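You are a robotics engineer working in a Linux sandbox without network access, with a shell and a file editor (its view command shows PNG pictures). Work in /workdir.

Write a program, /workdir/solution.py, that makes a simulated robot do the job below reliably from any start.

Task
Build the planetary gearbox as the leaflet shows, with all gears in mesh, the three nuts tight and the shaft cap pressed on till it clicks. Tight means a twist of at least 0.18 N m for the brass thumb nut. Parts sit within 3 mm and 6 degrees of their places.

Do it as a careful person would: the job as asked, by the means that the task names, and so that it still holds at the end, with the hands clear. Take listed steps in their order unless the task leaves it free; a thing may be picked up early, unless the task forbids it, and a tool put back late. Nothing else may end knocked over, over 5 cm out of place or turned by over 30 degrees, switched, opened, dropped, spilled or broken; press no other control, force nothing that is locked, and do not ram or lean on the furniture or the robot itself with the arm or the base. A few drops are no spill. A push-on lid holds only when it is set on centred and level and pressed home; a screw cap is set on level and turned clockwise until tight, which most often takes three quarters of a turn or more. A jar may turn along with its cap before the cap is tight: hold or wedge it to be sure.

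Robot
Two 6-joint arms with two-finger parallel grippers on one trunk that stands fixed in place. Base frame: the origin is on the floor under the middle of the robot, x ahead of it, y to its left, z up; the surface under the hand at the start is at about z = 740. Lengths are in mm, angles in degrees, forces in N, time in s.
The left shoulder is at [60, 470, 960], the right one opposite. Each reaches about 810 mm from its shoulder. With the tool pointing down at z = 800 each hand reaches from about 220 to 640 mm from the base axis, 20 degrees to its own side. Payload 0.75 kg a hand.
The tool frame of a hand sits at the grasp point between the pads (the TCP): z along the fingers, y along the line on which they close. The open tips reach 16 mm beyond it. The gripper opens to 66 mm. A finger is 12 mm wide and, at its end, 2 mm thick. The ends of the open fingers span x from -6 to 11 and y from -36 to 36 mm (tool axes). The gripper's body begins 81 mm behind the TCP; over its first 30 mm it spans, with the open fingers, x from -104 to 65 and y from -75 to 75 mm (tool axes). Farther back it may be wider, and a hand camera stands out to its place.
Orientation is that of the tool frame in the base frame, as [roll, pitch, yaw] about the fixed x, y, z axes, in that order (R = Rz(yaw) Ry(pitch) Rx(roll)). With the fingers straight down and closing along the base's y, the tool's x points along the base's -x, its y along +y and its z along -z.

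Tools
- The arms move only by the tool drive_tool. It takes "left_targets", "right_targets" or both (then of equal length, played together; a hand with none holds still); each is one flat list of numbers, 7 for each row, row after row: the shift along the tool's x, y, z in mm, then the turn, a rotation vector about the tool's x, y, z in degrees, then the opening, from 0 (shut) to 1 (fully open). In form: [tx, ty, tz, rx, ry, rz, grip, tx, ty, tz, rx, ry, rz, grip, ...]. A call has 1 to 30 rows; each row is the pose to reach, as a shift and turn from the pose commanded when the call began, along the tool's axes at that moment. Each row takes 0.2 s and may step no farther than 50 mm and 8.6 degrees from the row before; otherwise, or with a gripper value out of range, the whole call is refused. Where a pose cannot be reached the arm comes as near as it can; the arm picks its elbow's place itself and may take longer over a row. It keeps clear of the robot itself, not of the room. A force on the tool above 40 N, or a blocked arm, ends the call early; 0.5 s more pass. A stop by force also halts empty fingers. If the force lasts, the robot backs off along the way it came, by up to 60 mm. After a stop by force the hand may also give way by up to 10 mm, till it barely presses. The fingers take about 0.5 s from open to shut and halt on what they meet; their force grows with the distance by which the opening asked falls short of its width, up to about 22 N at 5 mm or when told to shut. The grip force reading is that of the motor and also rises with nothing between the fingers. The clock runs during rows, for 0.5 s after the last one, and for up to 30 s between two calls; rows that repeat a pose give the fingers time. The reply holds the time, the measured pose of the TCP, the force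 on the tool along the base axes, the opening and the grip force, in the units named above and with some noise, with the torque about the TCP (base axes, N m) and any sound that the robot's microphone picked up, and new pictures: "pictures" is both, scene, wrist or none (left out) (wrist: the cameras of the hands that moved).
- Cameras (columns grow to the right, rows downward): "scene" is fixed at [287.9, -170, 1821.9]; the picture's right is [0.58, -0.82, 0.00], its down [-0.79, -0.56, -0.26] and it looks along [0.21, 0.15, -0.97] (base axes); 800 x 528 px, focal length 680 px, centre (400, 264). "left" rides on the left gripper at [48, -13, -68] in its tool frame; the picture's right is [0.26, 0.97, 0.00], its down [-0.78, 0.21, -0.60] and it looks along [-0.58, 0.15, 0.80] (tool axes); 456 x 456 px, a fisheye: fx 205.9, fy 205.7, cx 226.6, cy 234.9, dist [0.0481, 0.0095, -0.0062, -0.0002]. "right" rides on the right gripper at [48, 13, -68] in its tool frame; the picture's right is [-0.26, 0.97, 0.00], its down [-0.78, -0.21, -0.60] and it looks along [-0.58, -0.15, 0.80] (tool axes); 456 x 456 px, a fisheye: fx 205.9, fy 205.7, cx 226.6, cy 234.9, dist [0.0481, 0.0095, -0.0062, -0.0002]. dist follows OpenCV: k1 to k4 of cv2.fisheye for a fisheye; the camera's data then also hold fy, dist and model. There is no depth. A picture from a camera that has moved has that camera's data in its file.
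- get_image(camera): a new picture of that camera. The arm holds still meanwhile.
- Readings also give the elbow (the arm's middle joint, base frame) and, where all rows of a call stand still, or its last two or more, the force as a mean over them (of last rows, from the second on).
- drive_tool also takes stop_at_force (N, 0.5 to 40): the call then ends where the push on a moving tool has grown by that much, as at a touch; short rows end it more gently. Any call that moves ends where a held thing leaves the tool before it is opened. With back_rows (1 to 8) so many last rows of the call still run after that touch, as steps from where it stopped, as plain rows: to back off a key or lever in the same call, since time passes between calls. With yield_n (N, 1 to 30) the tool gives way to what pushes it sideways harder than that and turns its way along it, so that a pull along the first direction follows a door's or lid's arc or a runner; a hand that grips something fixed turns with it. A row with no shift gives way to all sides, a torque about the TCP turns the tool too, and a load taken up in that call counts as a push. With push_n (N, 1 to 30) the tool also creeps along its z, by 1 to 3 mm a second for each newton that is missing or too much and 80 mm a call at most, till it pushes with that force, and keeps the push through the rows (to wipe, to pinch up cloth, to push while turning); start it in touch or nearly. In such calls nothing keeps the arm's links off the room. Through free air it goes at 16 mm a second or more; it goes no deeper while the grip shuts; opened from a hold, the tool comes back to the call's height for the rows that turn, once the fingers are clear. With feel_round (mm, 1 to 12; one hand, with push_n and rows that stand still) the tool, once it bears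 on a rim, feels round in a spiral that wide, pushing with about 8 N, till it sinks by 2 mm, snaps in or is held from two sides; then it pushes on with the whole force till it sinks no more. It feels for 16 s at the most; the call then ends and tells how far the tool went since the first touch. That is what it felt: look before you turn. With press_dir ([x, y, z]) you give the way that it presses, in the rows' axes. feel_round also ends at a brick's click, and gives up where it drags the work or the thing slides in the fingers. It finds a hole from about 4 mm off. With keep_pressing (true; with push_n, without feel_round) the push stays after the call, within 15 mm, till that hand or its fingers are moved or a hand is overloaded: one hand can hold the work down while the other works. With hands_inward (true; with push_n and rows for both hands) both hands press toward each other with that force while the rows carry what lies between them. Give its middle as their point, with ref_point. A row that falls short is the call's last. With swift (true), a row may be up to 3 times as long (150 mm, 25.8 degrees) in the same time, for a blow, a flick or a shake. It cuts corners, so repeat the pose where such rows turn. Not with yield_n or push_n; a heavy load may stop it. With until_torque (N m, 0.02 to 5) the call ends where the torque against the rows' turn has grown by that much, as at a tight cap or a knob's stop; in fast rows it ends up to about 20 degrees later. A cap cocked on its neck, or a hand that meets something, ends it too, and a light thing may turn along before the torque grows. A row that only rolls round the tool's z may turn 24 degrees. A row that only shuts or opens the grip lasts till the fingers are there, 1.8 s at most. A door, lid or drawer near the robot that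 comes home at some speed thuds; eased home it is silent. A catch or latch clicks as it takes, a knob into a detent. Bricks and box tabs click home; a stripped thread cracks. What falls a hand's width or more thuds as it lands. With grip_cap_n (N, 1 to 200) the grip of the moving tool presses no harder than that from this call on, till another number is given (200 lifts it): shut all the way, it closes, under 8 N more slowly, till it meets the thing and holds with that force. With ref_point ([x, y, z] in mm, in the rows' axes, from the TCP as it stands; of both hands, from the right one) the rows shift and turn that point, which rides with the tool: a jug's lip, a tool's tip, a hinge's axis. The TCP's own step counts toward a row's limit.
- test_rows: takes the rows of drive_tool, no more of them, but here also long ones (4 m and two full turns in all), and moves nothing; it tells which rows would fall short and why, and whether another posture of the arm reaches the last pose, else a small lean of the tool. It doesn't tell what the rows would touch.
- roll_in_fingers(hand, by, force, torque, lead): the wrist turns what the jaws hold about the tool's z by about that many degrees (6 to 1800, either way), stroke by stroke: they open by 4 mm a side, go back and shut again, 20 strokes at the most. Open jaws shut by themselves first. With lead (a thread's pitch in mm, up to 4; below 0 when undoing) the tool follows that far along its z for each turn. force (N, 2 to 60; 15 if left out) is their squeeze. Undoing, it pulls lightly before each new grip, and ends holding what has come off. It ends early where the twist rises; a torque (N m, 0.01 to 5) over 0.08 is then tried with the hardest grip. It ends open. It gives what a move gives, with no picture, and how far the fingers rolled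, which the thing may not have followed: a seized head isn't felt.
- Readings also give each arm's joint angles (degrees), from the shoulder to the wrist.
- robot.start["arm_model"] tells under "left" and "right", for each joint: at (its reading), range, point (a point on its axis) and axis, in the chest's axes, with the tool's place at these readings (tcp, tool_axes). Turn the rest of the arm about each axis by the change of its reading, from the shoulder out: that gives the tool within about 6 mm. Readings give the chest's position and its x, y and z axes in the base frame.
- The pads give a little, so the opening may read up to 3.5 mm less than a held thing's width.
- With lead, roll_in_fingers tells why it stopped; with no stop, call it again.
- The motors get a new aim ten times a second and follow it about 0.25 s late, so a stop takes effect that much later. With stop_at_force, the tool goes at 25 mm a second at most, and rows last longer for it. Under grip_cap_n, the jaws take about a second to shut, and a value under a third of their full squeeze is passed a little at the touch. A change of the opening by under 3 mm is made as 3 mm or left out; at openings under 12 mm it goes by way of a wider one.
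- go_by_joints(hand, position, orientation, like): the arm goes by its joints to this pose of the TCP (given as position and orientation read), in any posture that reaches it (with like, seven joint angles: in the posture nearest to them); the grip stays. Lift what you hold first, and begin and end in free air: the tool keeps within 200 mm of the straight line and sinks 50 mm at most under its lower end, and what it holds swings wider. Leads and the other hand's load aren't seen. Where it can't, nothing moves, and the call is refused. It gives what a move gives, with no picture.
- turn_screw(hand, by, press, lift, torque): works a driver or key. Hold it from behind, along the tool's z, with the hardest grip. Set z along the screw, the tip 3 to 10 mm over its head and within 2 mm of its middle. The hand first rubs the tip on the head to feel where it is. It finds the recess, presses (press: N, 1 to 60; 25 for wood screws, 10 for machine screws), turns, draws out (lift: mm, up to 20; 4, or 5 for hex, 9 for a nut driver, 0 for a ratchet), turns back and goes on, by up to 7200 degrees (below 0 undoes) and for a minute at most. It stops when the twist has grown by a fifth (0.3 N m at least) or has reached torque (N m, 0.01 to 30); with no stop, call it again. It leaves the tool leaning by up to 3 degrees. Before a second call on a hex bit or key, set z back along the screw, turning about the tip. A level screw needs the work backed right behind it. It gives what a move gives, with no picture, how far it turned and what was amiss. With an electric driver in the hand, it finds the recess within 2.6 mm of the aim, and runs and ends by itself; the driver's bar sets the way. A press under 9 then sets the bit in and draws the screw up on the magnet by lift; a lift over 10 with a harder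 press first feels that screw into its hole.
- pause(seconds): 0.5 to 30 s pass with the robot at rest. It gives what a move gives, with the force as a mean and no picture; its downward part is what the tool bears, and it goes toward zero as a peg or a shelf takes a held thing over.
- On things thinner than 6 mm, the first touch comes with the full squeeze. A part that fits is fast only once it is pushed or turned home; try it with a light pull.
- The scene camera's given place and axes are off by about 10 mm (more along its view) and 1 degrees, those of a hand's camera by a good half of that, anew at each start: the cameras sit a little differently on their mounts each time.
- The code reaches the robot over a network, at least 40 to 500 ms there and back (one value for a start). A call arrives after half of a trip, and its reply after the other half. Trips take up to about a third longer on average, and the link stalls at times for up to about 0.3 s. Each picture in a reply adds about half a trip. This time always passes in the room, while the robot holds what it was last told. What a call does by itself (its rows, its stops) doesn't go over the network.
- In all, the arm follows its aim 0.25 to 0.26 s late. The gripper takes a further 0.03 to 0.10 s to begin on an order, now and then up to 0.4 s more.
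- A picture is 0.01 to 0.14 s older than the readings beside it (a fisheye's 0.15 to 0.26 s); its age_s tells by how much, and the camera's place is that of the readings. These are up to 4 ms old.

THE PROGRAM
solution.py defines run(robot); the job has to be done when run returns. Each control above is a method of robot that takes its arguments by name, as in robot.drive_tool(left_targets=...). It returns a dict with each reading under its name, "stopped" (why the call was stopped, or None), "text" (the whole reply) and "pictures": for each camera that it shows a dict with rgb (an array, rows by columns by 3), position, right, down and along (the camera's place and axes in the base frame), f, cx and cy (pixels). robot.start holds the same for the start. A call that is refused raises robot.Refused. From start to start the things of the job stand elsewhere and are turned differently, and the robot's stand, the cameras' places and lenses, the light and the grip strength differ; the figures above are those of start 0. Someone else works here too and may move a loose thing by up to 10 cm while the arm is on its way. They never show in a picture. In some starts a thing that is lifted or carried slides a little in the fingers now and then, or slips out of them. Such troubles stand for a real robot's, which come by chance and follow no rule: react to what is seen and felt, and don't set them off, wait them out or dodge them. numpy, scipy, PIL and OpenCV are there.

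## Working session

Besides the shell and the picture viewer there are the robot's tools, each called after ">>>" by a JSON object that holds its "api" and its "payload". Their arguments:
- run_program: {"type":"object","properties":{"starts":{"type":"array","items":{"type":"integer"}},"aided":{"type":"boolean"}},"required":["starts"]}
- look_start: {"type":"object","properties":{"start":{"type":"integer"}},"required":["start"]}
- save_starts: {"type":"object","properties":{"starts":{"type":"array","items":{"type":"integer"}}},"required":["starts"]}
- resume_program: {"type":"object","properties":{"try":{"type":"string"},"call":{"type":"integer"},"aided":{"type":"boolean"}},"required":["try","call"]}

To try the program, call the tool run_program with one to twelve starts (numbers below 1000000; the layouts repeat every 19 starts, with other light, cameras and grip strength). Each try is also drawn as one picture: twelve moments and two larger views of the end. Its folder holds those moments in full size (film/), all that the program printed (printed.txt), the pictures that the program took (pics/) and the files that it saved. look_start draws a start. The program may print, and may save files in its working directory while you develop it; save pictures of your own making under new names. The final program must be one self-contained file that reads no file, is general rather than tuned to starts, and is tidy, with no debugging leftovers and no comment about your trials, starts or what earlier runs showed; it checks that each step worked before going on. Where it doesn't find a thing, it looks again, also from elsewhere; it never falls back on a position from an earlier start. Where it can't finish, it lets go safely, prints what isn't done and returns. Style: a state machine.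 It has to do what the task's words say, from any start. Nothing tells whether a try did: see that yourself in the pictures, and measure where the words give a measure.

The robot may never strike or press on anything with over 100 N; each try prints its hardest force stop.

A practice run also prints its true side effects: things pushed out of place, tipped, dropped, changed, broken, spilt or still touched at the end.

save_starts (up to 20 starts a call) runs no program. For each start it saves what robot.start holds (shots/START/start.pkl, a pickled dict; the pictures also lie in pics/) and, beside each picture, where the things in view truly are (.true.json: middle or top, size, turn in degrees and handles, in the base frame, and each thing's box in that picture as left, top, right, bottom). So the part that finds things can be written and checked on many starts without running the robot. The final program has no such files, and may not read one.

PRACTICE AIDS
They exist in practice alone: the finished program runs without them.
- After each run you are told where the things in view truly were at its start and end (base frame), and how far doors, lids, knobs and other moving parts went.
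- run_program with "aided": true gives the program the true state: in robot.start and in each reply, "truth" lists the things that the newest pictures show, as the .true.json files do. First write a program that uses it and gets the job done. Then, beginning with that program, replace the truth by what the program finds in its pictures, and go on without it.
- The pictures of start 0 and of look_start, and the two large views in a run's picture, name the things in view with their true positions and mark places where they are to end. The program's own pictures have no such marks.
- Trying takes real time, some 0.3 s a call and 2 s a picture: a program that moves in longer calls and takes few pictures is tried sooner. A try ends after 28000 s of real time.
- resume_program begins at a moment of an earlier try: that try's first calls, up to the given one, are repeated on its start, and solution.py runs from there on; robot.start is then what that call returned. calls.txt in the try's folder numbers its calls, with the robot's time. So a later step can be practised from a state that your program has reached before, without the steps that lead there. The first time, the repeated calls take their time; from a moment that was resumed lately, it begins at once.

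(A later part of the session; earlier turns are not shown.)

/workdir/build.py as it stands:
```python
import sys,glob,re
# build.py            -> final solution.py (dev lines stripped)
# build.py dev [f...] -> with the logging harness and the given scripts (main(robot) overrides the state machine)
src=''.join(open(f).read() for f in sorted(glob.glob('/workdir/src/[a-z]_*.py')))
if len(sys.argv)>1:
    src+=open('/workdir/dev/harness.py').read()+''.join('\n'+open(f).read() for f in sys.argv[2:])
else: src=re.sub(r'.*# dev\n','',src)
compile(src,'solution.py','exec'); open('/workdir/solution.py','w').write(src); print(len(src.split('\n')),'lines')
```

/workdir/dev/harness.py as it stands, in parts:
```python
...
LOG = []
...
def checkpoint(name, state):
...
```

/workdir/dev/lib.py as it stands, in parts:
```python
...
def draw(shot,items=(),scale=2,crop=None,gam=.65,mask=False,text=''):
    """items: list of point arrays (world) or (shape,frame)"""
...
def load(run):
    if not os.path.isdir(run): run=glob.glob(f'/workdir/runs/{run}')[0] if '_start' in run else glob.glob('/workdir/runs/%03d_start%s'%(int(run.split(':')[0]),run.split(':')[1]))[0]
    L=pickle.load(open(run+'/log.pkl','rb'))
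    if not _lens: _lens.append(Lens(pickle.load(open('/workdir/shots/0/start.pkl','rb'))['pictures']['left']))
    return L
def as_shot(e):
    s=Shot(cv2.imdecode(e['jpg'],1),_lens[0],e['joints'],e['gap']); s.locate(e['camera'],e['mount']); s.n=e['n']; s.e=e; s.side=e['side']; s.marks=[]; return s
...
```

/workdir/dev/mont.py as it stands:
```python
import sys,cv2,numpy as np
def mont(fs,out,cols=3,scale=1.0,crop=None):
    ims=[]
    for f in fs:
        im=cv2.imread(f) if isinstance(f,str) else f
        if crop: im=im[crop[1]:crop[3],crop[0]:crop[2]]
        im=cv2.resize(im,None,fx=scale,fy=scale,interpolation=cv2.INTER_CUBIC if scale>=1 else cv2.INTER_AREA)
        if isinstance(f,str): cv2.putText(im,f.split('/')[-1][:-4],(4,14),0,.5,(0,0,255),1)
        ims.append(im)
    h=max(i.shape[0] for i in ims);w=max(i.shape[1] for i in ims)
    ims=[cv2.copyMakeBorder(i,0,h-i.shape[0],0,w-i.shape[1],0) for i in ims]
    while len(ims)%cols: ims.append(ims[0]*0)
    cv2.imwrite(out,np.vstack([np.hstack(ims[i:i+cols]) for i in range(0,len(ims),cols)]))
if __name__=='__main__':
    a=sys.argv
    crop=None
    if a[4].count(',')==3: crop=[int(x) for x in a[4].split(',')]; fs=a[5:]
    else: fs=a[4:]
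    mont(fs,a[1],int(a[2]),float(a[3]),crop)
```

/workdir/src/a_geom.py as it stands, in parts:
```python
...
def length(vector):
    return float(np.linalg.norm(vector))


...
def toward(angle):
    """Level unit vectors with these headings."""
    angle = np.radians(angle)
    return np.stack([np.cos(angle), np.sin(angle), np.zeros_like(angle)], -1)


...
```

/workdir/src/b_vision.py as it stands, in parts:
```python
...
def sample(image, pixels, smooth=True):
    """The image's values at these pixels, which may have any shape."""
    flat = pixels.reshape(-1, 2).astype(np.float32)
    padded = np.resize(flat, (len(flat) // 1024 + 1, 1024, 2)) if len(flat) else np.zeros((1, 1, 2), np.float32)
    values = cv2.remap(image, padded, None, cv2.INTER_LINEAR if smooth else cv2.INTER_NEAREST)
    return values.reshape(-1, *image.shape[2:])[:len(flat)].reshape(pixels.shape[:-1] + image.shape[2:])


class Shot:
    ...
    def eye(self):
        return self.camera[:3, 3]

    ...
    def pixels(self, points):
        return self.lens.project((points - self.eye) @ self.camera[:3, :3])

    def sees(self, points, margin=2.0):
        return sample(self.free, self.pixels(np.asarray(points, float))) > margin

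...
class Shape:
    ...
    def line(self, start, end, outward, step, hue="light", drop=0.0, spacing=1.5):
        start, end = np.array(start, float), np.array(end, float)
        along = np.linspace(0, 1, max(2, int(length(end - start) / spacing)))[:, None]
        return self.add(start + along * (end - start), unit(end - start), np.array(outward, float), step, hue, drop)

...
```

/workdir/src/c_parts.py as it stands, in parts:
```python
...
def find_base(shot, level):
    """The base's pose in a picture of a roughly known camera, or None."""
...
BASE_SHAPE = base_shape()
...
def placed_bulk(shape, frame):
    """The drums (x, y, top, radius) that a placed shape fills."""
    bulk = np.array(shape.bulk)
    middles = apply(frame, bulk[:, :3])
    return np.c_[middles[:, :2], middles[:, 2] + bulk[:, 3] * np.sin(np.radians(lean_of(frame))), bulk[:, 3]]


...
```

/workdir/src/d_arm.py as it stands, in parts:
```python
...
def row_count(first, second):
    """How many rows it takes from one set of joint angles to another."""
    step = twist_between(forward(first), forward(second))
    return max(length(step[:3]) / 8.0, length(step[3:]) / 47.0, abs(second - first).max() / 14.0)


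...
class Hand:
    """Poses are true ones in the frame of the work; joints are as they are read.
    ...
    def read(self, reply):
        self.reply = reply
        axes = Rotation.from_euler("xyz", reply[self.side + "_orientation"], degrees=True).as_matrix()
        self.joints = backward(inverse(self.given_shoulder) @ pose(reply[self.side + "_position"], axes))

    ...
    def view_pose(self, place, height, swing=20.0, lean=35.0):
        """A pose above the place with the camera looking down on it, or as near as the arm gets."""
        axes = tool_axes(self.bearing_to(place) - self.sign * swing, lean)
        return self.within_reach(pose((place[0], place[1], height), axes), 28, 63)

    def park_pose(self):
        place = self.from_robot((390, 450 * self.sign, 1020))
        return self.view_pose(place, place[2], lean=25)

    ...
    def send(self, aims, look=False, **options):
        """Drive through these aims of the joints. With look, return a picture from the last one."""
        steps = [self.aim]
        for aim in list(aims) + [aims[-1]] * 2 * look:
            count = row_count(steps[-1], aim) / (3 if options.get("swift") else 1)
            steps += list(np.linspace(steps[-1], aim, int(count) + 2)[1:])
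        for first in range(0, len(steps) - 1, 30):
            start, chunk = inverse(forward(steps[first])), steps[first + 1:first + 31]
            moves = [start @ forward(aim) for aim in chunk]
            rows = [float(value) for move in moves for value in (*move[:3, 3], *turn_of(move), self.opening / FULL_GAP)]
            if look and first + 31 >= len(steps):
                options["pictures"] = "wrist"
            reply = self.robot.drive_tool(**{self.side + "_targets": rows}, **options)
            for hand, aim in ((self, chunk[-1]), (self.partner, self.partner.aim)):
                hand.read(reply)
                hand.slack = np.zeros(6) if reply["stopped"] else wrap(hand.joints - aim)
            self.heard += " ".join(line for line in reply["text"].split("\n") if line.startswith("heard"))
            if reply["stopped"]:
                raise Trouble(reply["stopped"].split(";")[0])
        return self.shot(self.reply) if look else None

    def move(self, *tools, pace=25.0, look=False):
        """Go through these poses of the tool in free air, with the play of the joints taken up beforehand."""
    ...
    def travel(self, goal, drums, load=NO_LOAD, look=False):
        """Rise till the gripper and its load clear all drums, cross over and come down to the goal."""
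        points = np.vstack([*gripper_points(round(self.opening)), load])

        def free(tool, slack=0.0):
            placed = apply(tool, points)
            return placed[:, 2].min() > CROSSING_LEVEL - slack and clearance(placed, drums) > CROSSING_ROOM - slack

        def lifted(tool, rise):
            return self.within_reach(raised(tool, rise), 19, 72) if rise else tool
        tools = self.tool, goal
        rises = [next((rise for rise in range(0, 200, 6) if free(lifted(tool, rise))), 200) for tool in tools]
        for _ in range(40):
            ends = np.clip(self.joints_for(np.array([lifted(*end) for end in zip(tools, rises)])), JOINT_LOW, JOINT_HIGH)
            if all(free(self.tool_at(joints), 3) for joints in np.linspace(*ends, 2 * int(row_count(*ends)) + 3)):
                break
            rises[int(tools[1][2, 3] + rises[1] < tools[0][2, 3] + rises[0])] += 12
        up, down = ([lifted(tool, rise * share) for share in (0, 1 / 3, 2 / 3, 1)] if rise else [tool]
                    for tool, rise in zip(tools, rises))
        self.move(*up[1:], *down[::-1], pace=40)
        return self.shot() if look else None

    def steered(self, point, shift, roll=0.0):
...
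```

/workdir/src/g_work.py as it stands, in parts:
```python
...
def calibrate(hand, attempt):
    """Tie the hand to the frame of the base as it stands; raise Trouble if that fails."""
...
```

```bash
cd /workdir/dev; cat > sv.py <<'E'
from lib import *
RUNS=['44:%d'%k for k in (1,5,6,7,12,14)]+['45:%d'%k for k in (19,21,22,23,27,28,29,30,32,15,17,37)]
def survey_shots(run):
    return [as_shot(e) for e in load(run) if e['kind']=='shot' and e.get('tag')=='survey']
def all_truth(run):
    T={}
    for e in load(run):
        t=e.get('truth') if e['kind']!='call' else e['r'].get('truth')
        if t:
            for th in (t['things'] if isinstance(t,dict) else t): T[(th['name'],)+tuple(np.round(th['centre']))]=th
    return list(T.values())
E
cat > t.py <<'E'
from sv import *
ims=[]
for s in survey_shots('45:17'): ims.append(draw(s,[],1,gam=1))
mont(ims,'/workdir/v/a.png',4,1)
for t in all_truth('45:17'): print(t['name'],t['centre'],t.get('tilt'),t.get('foot_top_z'),t.get('size'))
E
python3 t.py
```

```text
steel dowel [430.0, 150.0, 763.0] 0 [748.0, 778.0] [8.0, 8.0, 30.0]
planet gear [339.0, 178.0, 747.0] 0 [740.0, 754.0] [40.0, 39.0, 14.0]
steel dowel [488.0, 150.0, 763.0] 0 [748.0, 778.0] [8.0, 8.0, 30.0]
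planet gear [440.0, 320.0, 759.0] 0 [752.0, 766.0] [40.0, 39.0, 14.0]
steel dowel [546.0, 150.0, 763.0] 0 [748.0, 778.0] [8.0, 8.0, 30.0]
planet gear [436.0, 194.0, 755.0] 0 [748.0, 762.0] [40.0, 39.0, 14.0]
blue bearing [510.0, 400.0, 757.0] 0 [754.0, 761.0] [22.0, 22.0, 7.0]
blue bearing [510.0, 340.0, 757.0] 0 [754.0, 761.0] [22.0, 22.0, 7.0]
blue bearing [510.0, 280.0, 757.0] 0 [754.0, 761.0] [22.0, 22.0, 7.0]
blue bearing [510.0, 220.0, 757.0] 0 [754.0, 761.0] [22.0, 22.0, 7.0]
sun gear [640.0, 210.0, 780.0] 0 [749.0, 810.0] [40.0, 39.0, 61.0]
ring gear [698.0, 342.0, 757.0] 9 [738.0, 776.0] [128.0, 128.0, 14.0]
three-armed cover [601.0, -320.0, 761.0] 0 [756.0, 766.0] [152.0, 134.0, 10.0]
hand crank [683.0, -89.0, 765.0] 0 [748.0, 783.0] [61.0, 28.0, 35.0]
brass thumb nut [377.0, -249.0, 751.0] 40 [734.0, 767.0] [26.0, 26.0, 14.0]
brass thumb nut [435.0, -205.0, 758.0] 0 [751.0, 765.0] [26.0, 26.0, 14.0]
```

View /workdir/v/a.png

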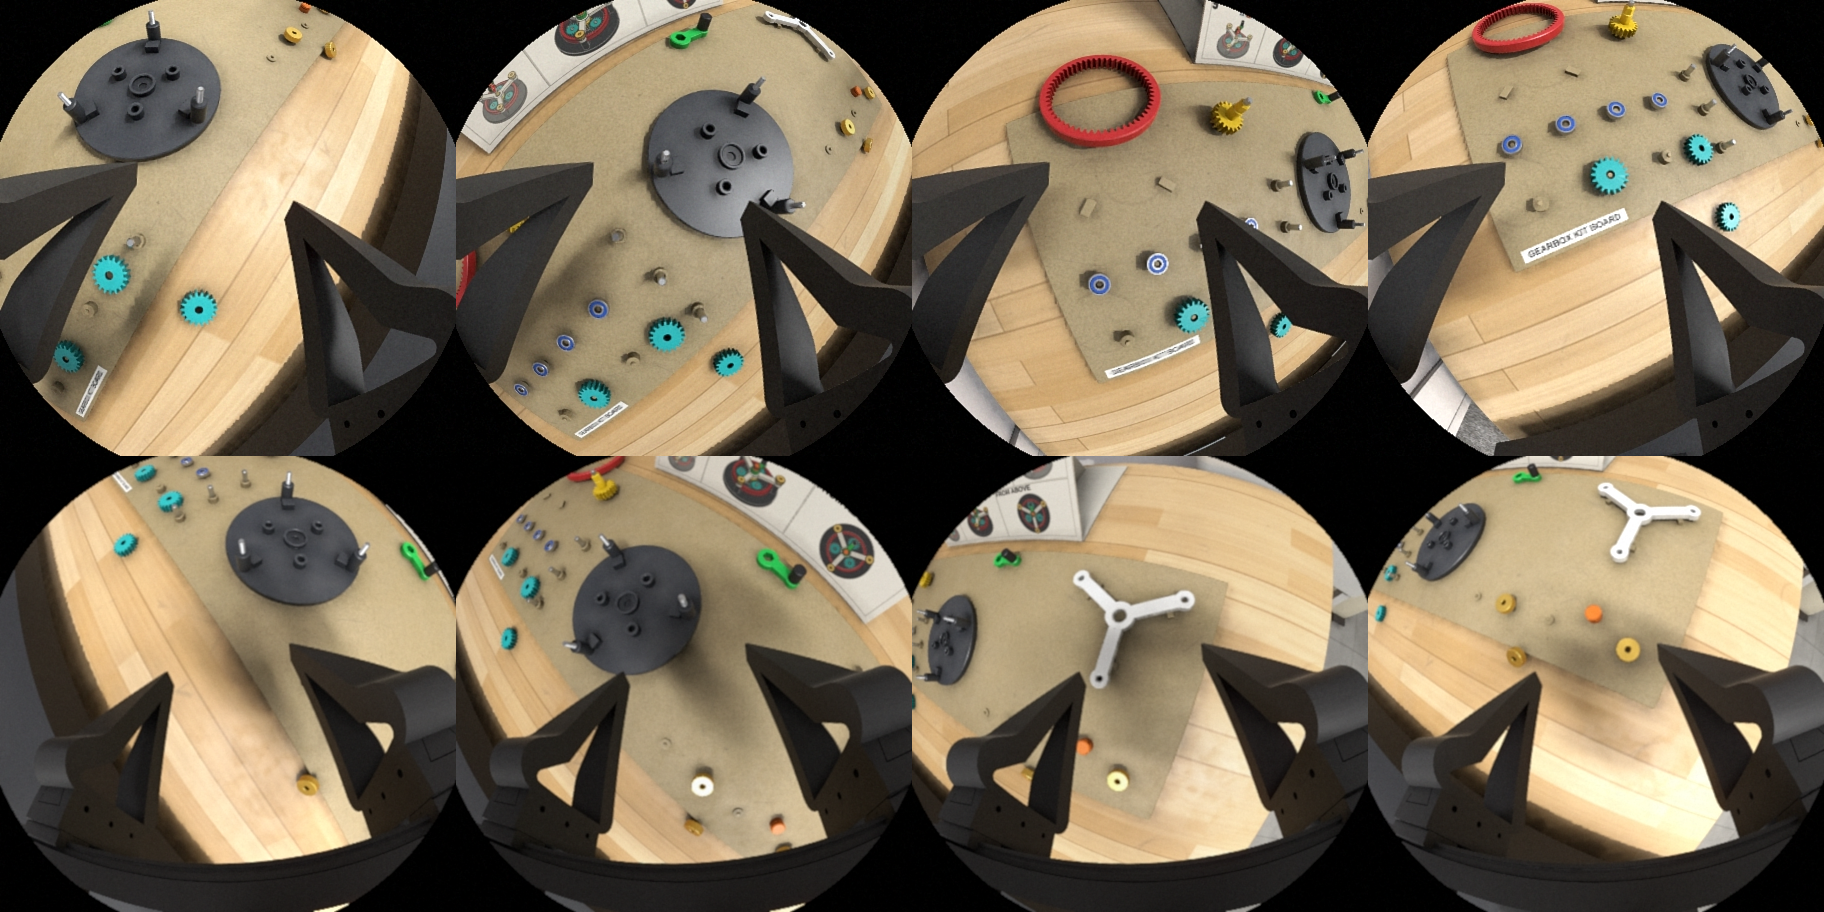

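```bash
cd /workdir/dev; cat > t.py <<'E'
from sv import *
OFF={1:(50,0),4:(50,0),5:(0,100),7:(0,100),11:(0,100),14:(0,100),16:(0,100),6:(50,-50)}
def origin(run): return np.array([525,10,758.])+np.r_[OFF.get(int(run.split(':')[1])%19,(0,0)),0]
def chroma(p):
    p=np.log(p+8); return np.stack([p[...,0]-p[...,1],p[...,2]-p[...,1],p[...,1]],-1)
D={}
R={'dowel':(0,2),'planet':(8,13),'bearing':(7,8.5),'sun':(10,13),'ring':(58,61),'cover':(10,14),'crank':(0,3),'nut':(6,10),'cap':(0,5)}
for run in RUNS:
    O=origin(run); T=all_truth(run); line=[]
    for s in survey_shots(run):
        G=np.array([[x,y,-8.5] for x in np.arange(-110,170,10.) for y in np.arange(-400,400,10.) if np.hypot(x,y)>110])
        ok=s.sees(G); b=np.median(chroma(sample(s.rgb,s.pixels(G[ok]))),0); line.append('%.2f,%.2f,%d'%(b[0],b[1],np.exp(b[2])))
        G=np.array([[x,y,-16.5] for x in (-190,-170,-150) for y in np.arange(-400,400,10.)]); ok=s.sees(G)
        if ok.any(): D.setdefault('table',[]).append(chroma(sample(s.rgb,s.pixels(G[ok])))-b)
        for t in T:
            k=[k for k in R if k in t['name']]
            if not k or t['tilt']>3: continue
            k=k[0] if 'bearing' not in k else 'bearing'
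            top=np.r_[t['centre'][:2],t['foot_top_z'][1]]-O
            if k=='sun': top[2]-=39
            if k=='crank': top[2]-=26
            if k=='cover': top[0]+=19
            P=np.vstack([top+r*toward(np.arange(0,360,45.)) for r in R[k]])
            if s.sees(P).all() and length(top-s.eye)<300: D.setdefault(k,[]).append(np.median(chroma(sample(s.rgb,s.pixels(P))),0)[None]-b)
    if run in RUNS[:8]: print(run,*line)
for k,v in D.items():
    v=np.vstack(v); print(k,len(v),*[np.percentile(v[:,i],(2,10,50,90,98)) for i in range(3)])
E
python3 t.py
```

```text
44:1 0.13,-0.24,151 0.13,-0.24,160 0.13,-0.23,128 0.13,-0.25,135 0.05,-0.22,204 0.05,-0.22,172 0.05,-0.21,184 0.05,-0.22,212
44:5 0.12,-0.31,163 0.12,-0.30,161 0.12,-0.30,133 0.13,-0.31,146 0.15,-0.34,149 0.16,-0.33,137 0.15,-0.34,144 0.16,-0.34,141
44:6 0.12,-0.29,141 0.11,-0.28,168 0.11,-0.27,164 0.12,-0.29,143 0.12,-0.30,159 0.12,-0.30,144 0.12,-0.30,148 0.12,-0.30,165
44:7 0.15,-0.31,179 0.15,-0.30,180 0.15,-0.30,171 0.16,-0.32,162 0.15,-0.32,160 0.15,-0.31,163 0.15,-0.31,168 0.15,-0.31,165
44:12 0.14,-0.30,148 0.14,-0.29,160 0.14,-0.29,156 0.15,-0.31,146 0.11,-0.28,154 0.10,-0.27,156 0.10,-0.27,156 0.10,-0.27,176
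44:14 0.12,-0.31,172 0.12,-0.30,165 0.12,-0.30,163 0.12,-0.32,133 0.12,-0.34,162 0.12,-0.33,142 0.12,-0.33,159 0.12,-0.33,169
45:19 0.14,-0.30,159 0.14,-0.28,165 0.14,-0.28,157 0.15,-0.29,145 0.15,-0.31,158 0.14,-0.30,154 0.14,-0.30,167 0.14,-0.30,164
45:21 0.11,-0.27,178 0.11,-0.27,170 0.11,-0.26,164 0.12,-0.28,167 0.10,-0.28,150 0.10,-0.27,161 0.10,-0.26,191 0.10,-0.26,175
table 23734 [-0.87  0.03  0.07  0.09  0.11] [-0.13 -0.09 -0.04  0.03  0.23] [-0.55 -0.12  0.12  0.23  0.31]
dowel 83 [-0.12 -0.1  -0.06  0.    0.01] [-0.02 -0.    0.19  0.26  0.27] [-0.45 -0.26 -0.04  0.23  0.44]
planet 80 [-1.29 -1.21 -1.09 -0.59 -0.44] [0.15 0.21 0.25 0.26 0.27] [-0.23 -0.02  0.13  0.23  0.34]
bearing 137 [-0.35 -0.3  -0.14 -0.02 -0.  ] [-0.    0.06  0.39  0.65  0.71] [-0.58 -0.47 -0.23  0.08  0.21]
sun 16 [0.08 0.08 0.08 0.1  0.11] [-1.15 -1.06 -1.01 -0.98 -0.97] [-0.18 -0.13  0.    0.06  0.08]
crank 17 [-1.46 -1.45 -1.38 -1.32 -1.29] [-0.62 -0.56 -0.52 -0.49 -0.49] [-0.16 -0.05  0.1   0.22  0.23]
nut 56 [-0.14 -0.13 -0.06  0.08  0.09] [-0.45 -0.44 -0.14  0.18  0.23] [-0.07 -0.05  0.45  0.57  0.65]
cover 19 [-0.13 -0.11 -0.1  -0.07 -0.06] [0.16 0.2  0.24 0.27 0.27] [-0.13  0.03  0.34  0.46  0.46]
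cap 1 [0.3 0.3 0.3 0.3 0.3] [-0.15 -0.15 -0.15 -0.15 -0.15] [-0.01 -0.01 -0.01 -0.01 -0.01]
ring 1 [0.83 0.83 0.83 0.83 0.83] [0.2 0.2 0.2 0.2 0.2] [-0.78 -0.78 -0.78 -0.78 -0.78]
```

```bash
cd /workdir/dev; cat >> sv.py <<'E'
OFF={1:(50,0),4:(50,0),5:(0,100),7:(0,100),11:(0,100),14:(0,100),16:(0,100),6:(50,-50)}
def origin(run): return np.array([525,10,758.])+np.r_[OFF.get(int(run.split(':')[1])%19,(0,0)),0]
E
cat > t.py <<'E'
from sv import *
ims=[]
for run in ('44:14','45:17','44:1'):
    S=survey_shots(run)
    X,Y=np.meshgrid(np.arange(-230,260,1.),np.arange(480,-500,-1.),indexing='ij')
    G=np.dstack([X,Y,np.full(X.shape,0.)])[::-1]
    acc=[]
    for s in S:
        px=s.pixels(G); v=sample(s.rgb,px); ok=(sample(s.free,px)>3)&(np.linalg.norm(G-s.eye,axis=-1)<330)
        v[~ok]=np.nan; acc.append(v)
    import warnings; warnings.simplefilter('ignore')
    m=np.nanmean(acc,0); n=np.isfinite(np.array(acc)[...,0]).sum(0)
    ims.append(np.nan_to_num(m)[...,::-1].astype(np.uint8))
    ims.append(cv2.applyColorMap(np.uint8(n*40),cv2.COLORMAP_JET))
mont(ims,'/workdir/v/a.png',2,1)
E
python3 t.py
```

```text
(no output)
```

View /workdir/v/a.png

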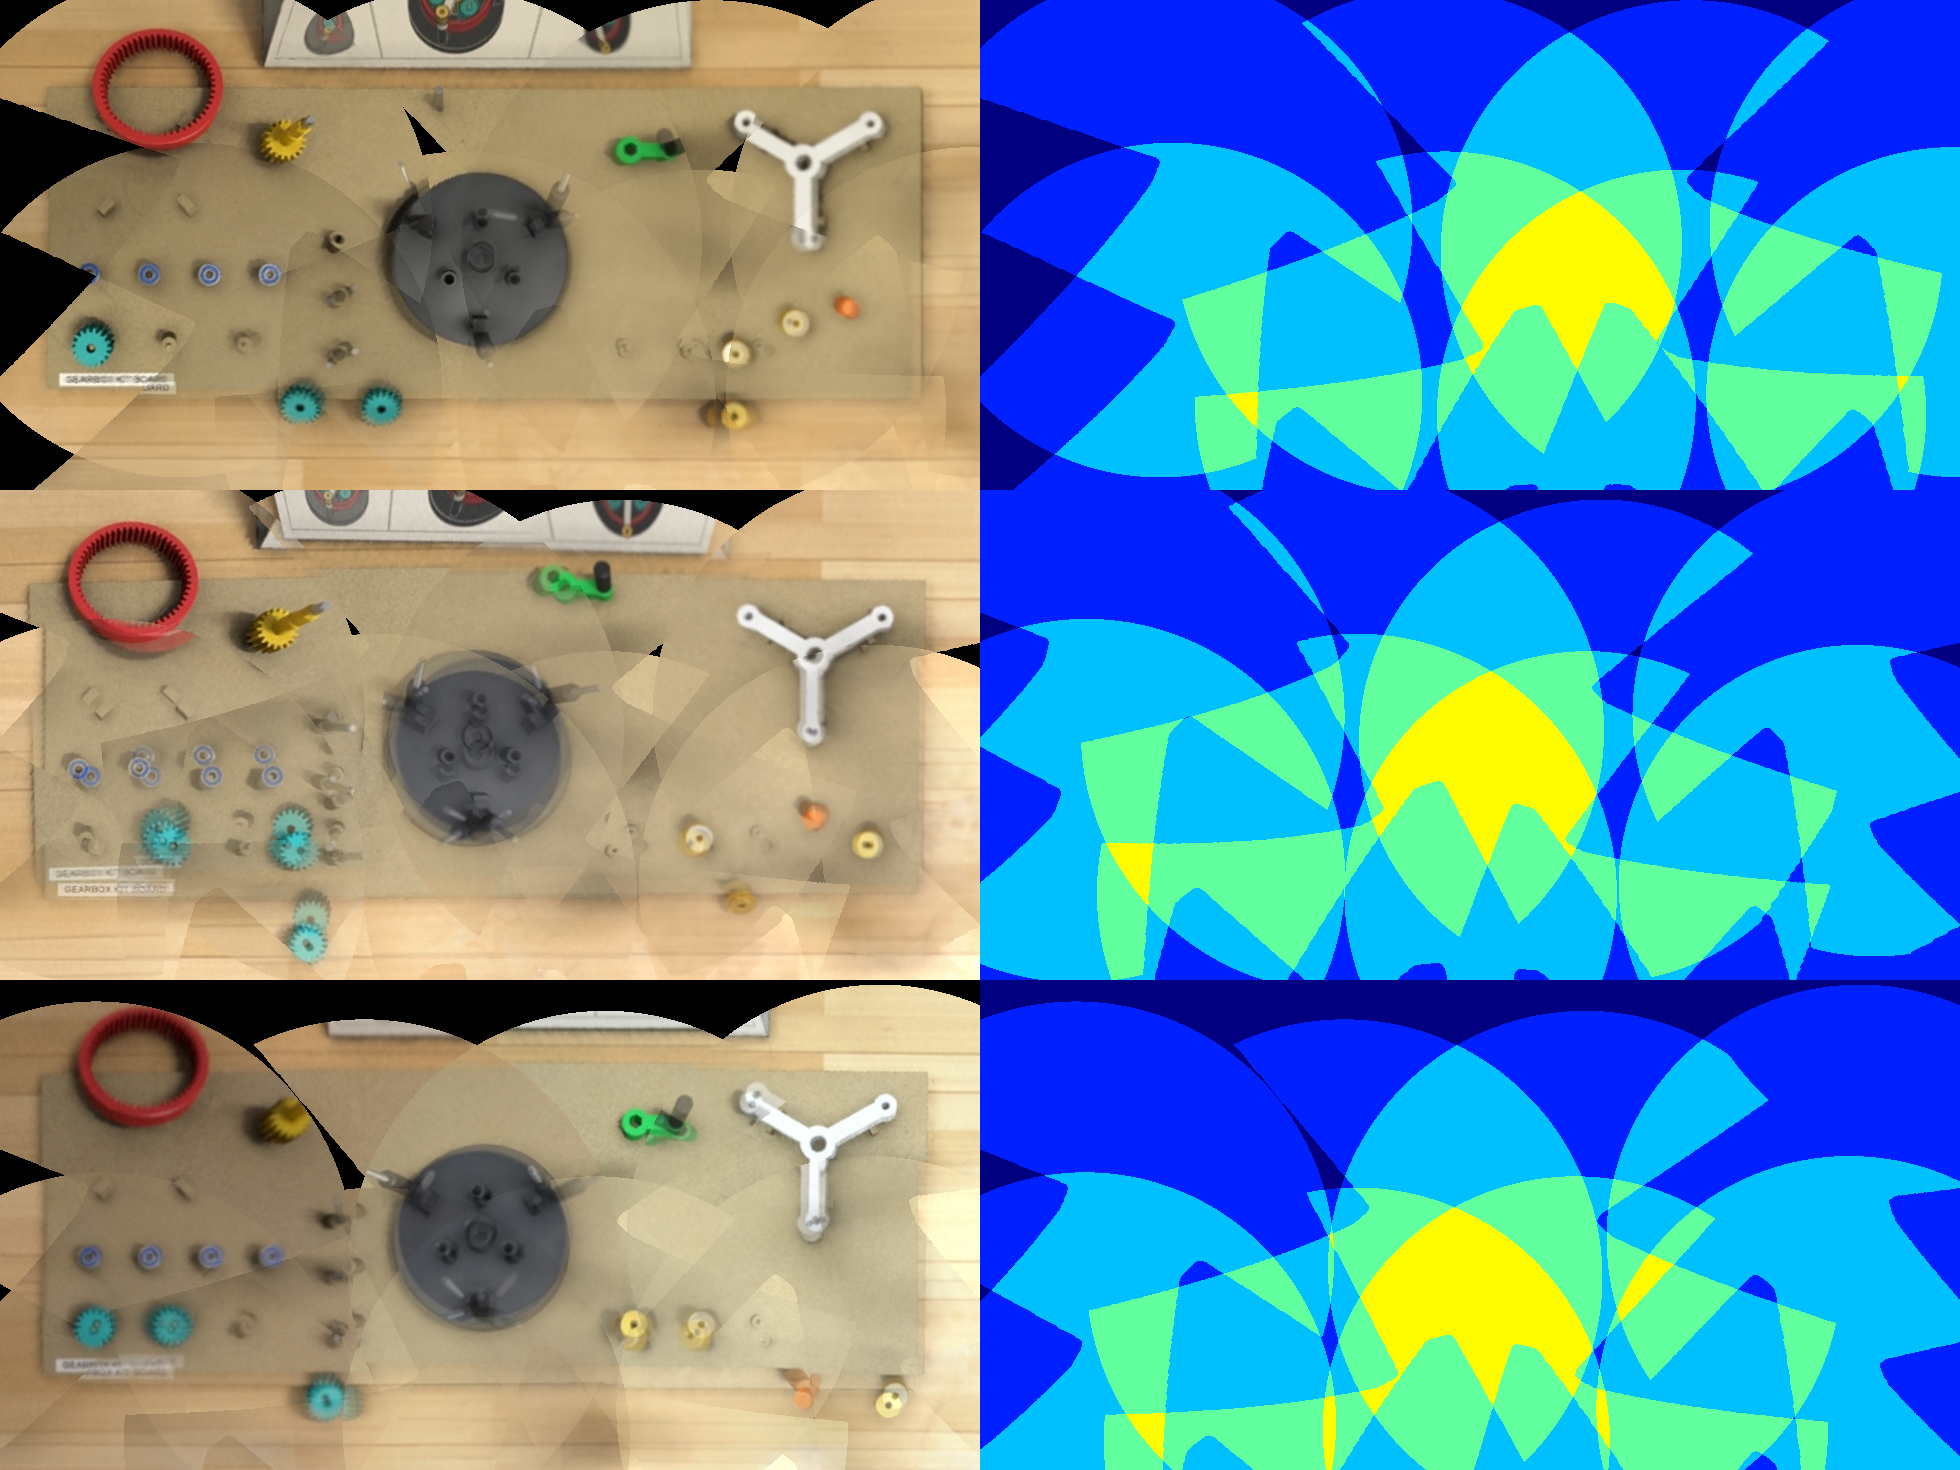

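```bash
cd /workdir/dev; cat ../runs/045_start17/notes.txt | cut -c1-200; cat > t.py <<'E'
from sv import *
for run in RUNS:
    out=[]
    for s in survey_shots(run):
        f=find_base(s,0.)
        out.append('%5.1f'%length(f.frame[:3,3]) if f else '  -  ')
    L=load(run); c=[e for e in L if e['kind']=='call']
    print(run,*out)
L=load('45:17')
for e in L:
    if e['kind']=='call' and 10<e['n']<22: print(e['n'],e['name'],len(e['k'].get('left_targets',[]))//7,e['r'].get('t'),e['r'].get('left_position'), [l for l in e['r']['text'].split('\n') if 'age' in l or 'short' in l][:2])
E
python3 t.py
```

```text
   5 left mount [ -0.77   0.05  -0.51 -10.11   7.12   6.72] 0.92 [(426, 0.82), (420, 0.81)]
   6     [ 0.81  0.3   0.05 -2.49 -1.44 -2.83] 0.8 366 0.06
   7     [-0.36 -0.31  0.04 -0.32 -0.98 -0.43] 0.79 406 0.3
   8     [ 0.11 -0.05 -0.    0.18  0.79 -0.79] 0.71 304 0.36
   9     [ 0.26  0.6  -0.27  0.96 -0.03  1.66] 0.69 359 0.5
  10     [ 0.1  -0.13  0.14 -0.71 -0.12 -0.14] 0.74 345 0.67
  11     [-0.08 -0.03 -0.06  0.27  0.15 -0.73] 0.77 291 0.73
  11 offsets [0.   0.32 0.34 1.06 1.74 2.17] shoulder [   0.09    0.02    0.12 -458.39  456.02  206.21]
  23 right mount [  0.1    0.25  -0.32   7.06   0.79 -11.19] 0.94 [(377, 0.72), (376, 0.72), (346, 0.69)]
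  24     [-0.58  0.26  0.27  0.07  0.13  4.81] 0.88 348 0.98
  25     [ 0.56 -0.24  0.16  0.35  1.3   0.07] 0.76 395 0.89
  26     [-0.38  0.34  0.19 -0.57 -0.98  0.14] 0.8 350 1.15
  27     [-0.38  0.03 -0.14  0.54 -0.62  0.7 ] 0.8 418 1.29
  28     [-0.17  0.14  0.18 -0.25 -0.49  0.3 ] 0.86 392 1.42
  29     [ 0.02  0.14  0.05 -0.13 -0.34 -0.06] 0.81 294 1.46
  29 offsets [ 0.    0.76 -0.53 -0.03 -0.96 -2.23] shoulder [   0.19    0.1    -0.13 -471.19 -479.05  206.45]
  39 checkpoint cal
44:1   2.0   2.2   -     8.1   1.7   9.8   6.9   7.4
44:5   1.1   -     2.8   2.9   2.0   2.4   -     -  
44:6   0.8   0.8   -     2.2   0.9   0.6   3.7   3.2
44:7   1.2   0.5   1.9   2.4   1.3   1.0   -     -  
44:12   3.1   1.5   2.9   4.1   1.9   1.1   4.4   3.1
44:14   1.7   -     2.3   2.2   1.9   1.5   -     -  
45:19  10.7  12.6  10.0  14.5   7.8   0.8   6.2   9.7
45:21   2.3   3.6   -     5.4   1.3   1.3   3.6   3.6
45:22   4.1   4.4   3.5   5.4   3.6   1.5   3.5   4.7
45:23   1.3   0.6   -     3.3   0.8   0.9   2.6   2.0
45:27  11.2   9.1   -     8.9  11.2   9.5   6.5   9.6
45:28   4.6   1.6   2.4   4.9   2.8   1.9   1.7   4.7
45:29   0.7   1.0   3.4   4.7   0.2   0.8   3.3   3.8
45:30   1.6   0.6   1.2   2.9   0.9   1.4   -     -  
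45:32   4.8   1.5   -     2.5   5.7   6.6   2.8   4.6
45:15  11.8   6.8   -     4.2   4.2   4.4   0.4   5.3
45:17  10.4   -     -    12.8   5.7   5.3   3.9   5.0
45:37   0.7   -     -     1.5   1.6   0.5   3.1   2.5
11 drive_tool 5 28.7 [526.2, 7.6, 847.7] []
12 drive_tool 5 30.4 [377.7, 106.9, 894.2] []
13 get_image 0 None None []
14 drive_tool 4 31.9 [540.6, 120.8, 893.8] []
15 get_image 0 None None []
16 drive_tool 7 33.9 [560.3, 388.6, 885.9] []
17 get_image 0 None None []
18 drive_tool 5 35.6 [399.5, 383.6, 893.8] []
19 get_image 0 None None []
20 drive_tool 5 37.5 [398.7, 446.9, 1030.5] []
21 drive_tool 0 39.6 [399.1, 447.6, 1031.3] []
```

```bash
cd /workdir; python3 - <<'E'
s=open('src/d_arm.py').read()
s=s.replace("""        steps = [self.aim]
        for aim in list(aims) + [aims[-1]] * 2 * look:
""","""        steps = [self.aim]
        rest = 2 if row_count(self.aim, aims[-1]) < 0.5 else 4
        for aim in list(aims) + [aims[-1]] * rest * look:
""")
s=s.replace("""        self.move(*up[1:], *down[::-1], pace=40)
        return self.shot() if look else None
""","""        return self.move(*up[1:], *down[::-1], pace=40, look=look)
""")
open('src/d_arm.py','w').write(s)
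E
cat > dev/y1.py <<'E'
SURVEY_SPOTS = ((-40, 60), (-170, 60), (-170, 230), (-150, 400), (-30, 420), (-40, 240), (80, 400), (80, 230), (70, 70))
def main(robot):
    hands = [Hand(robot, 'left'), Hand(robot, 'right')]
    hands[0].partner, hands[1].partner = hands[1], hands[0]
    for hand in hands:
        hand.move(hand.park_pose(), pace=45)
    for hand in hands:
        calibrate(hand, 0)
        for x, y in SURVEY_SPOTS:
            shot = hand.travel(hand.view_pose((x, hand.sign * y), 125), placed_bulk(BASE_SHAPE, np.eye(4)), look=True)
            LOG[-1]['tag'] = 'survey'
        hand.move(hand.park_pose(), pace=45)
    r = robot.get_image(camera='scene')
    LOG.append(dict(kind='scene', pic=r['pictures']['scene'], truth=r.get('truth')))
    checkpoint('cal', dict(hands=hands))
E
python3 build.py dev dev/y1.py
```

```text
1240 lines
```

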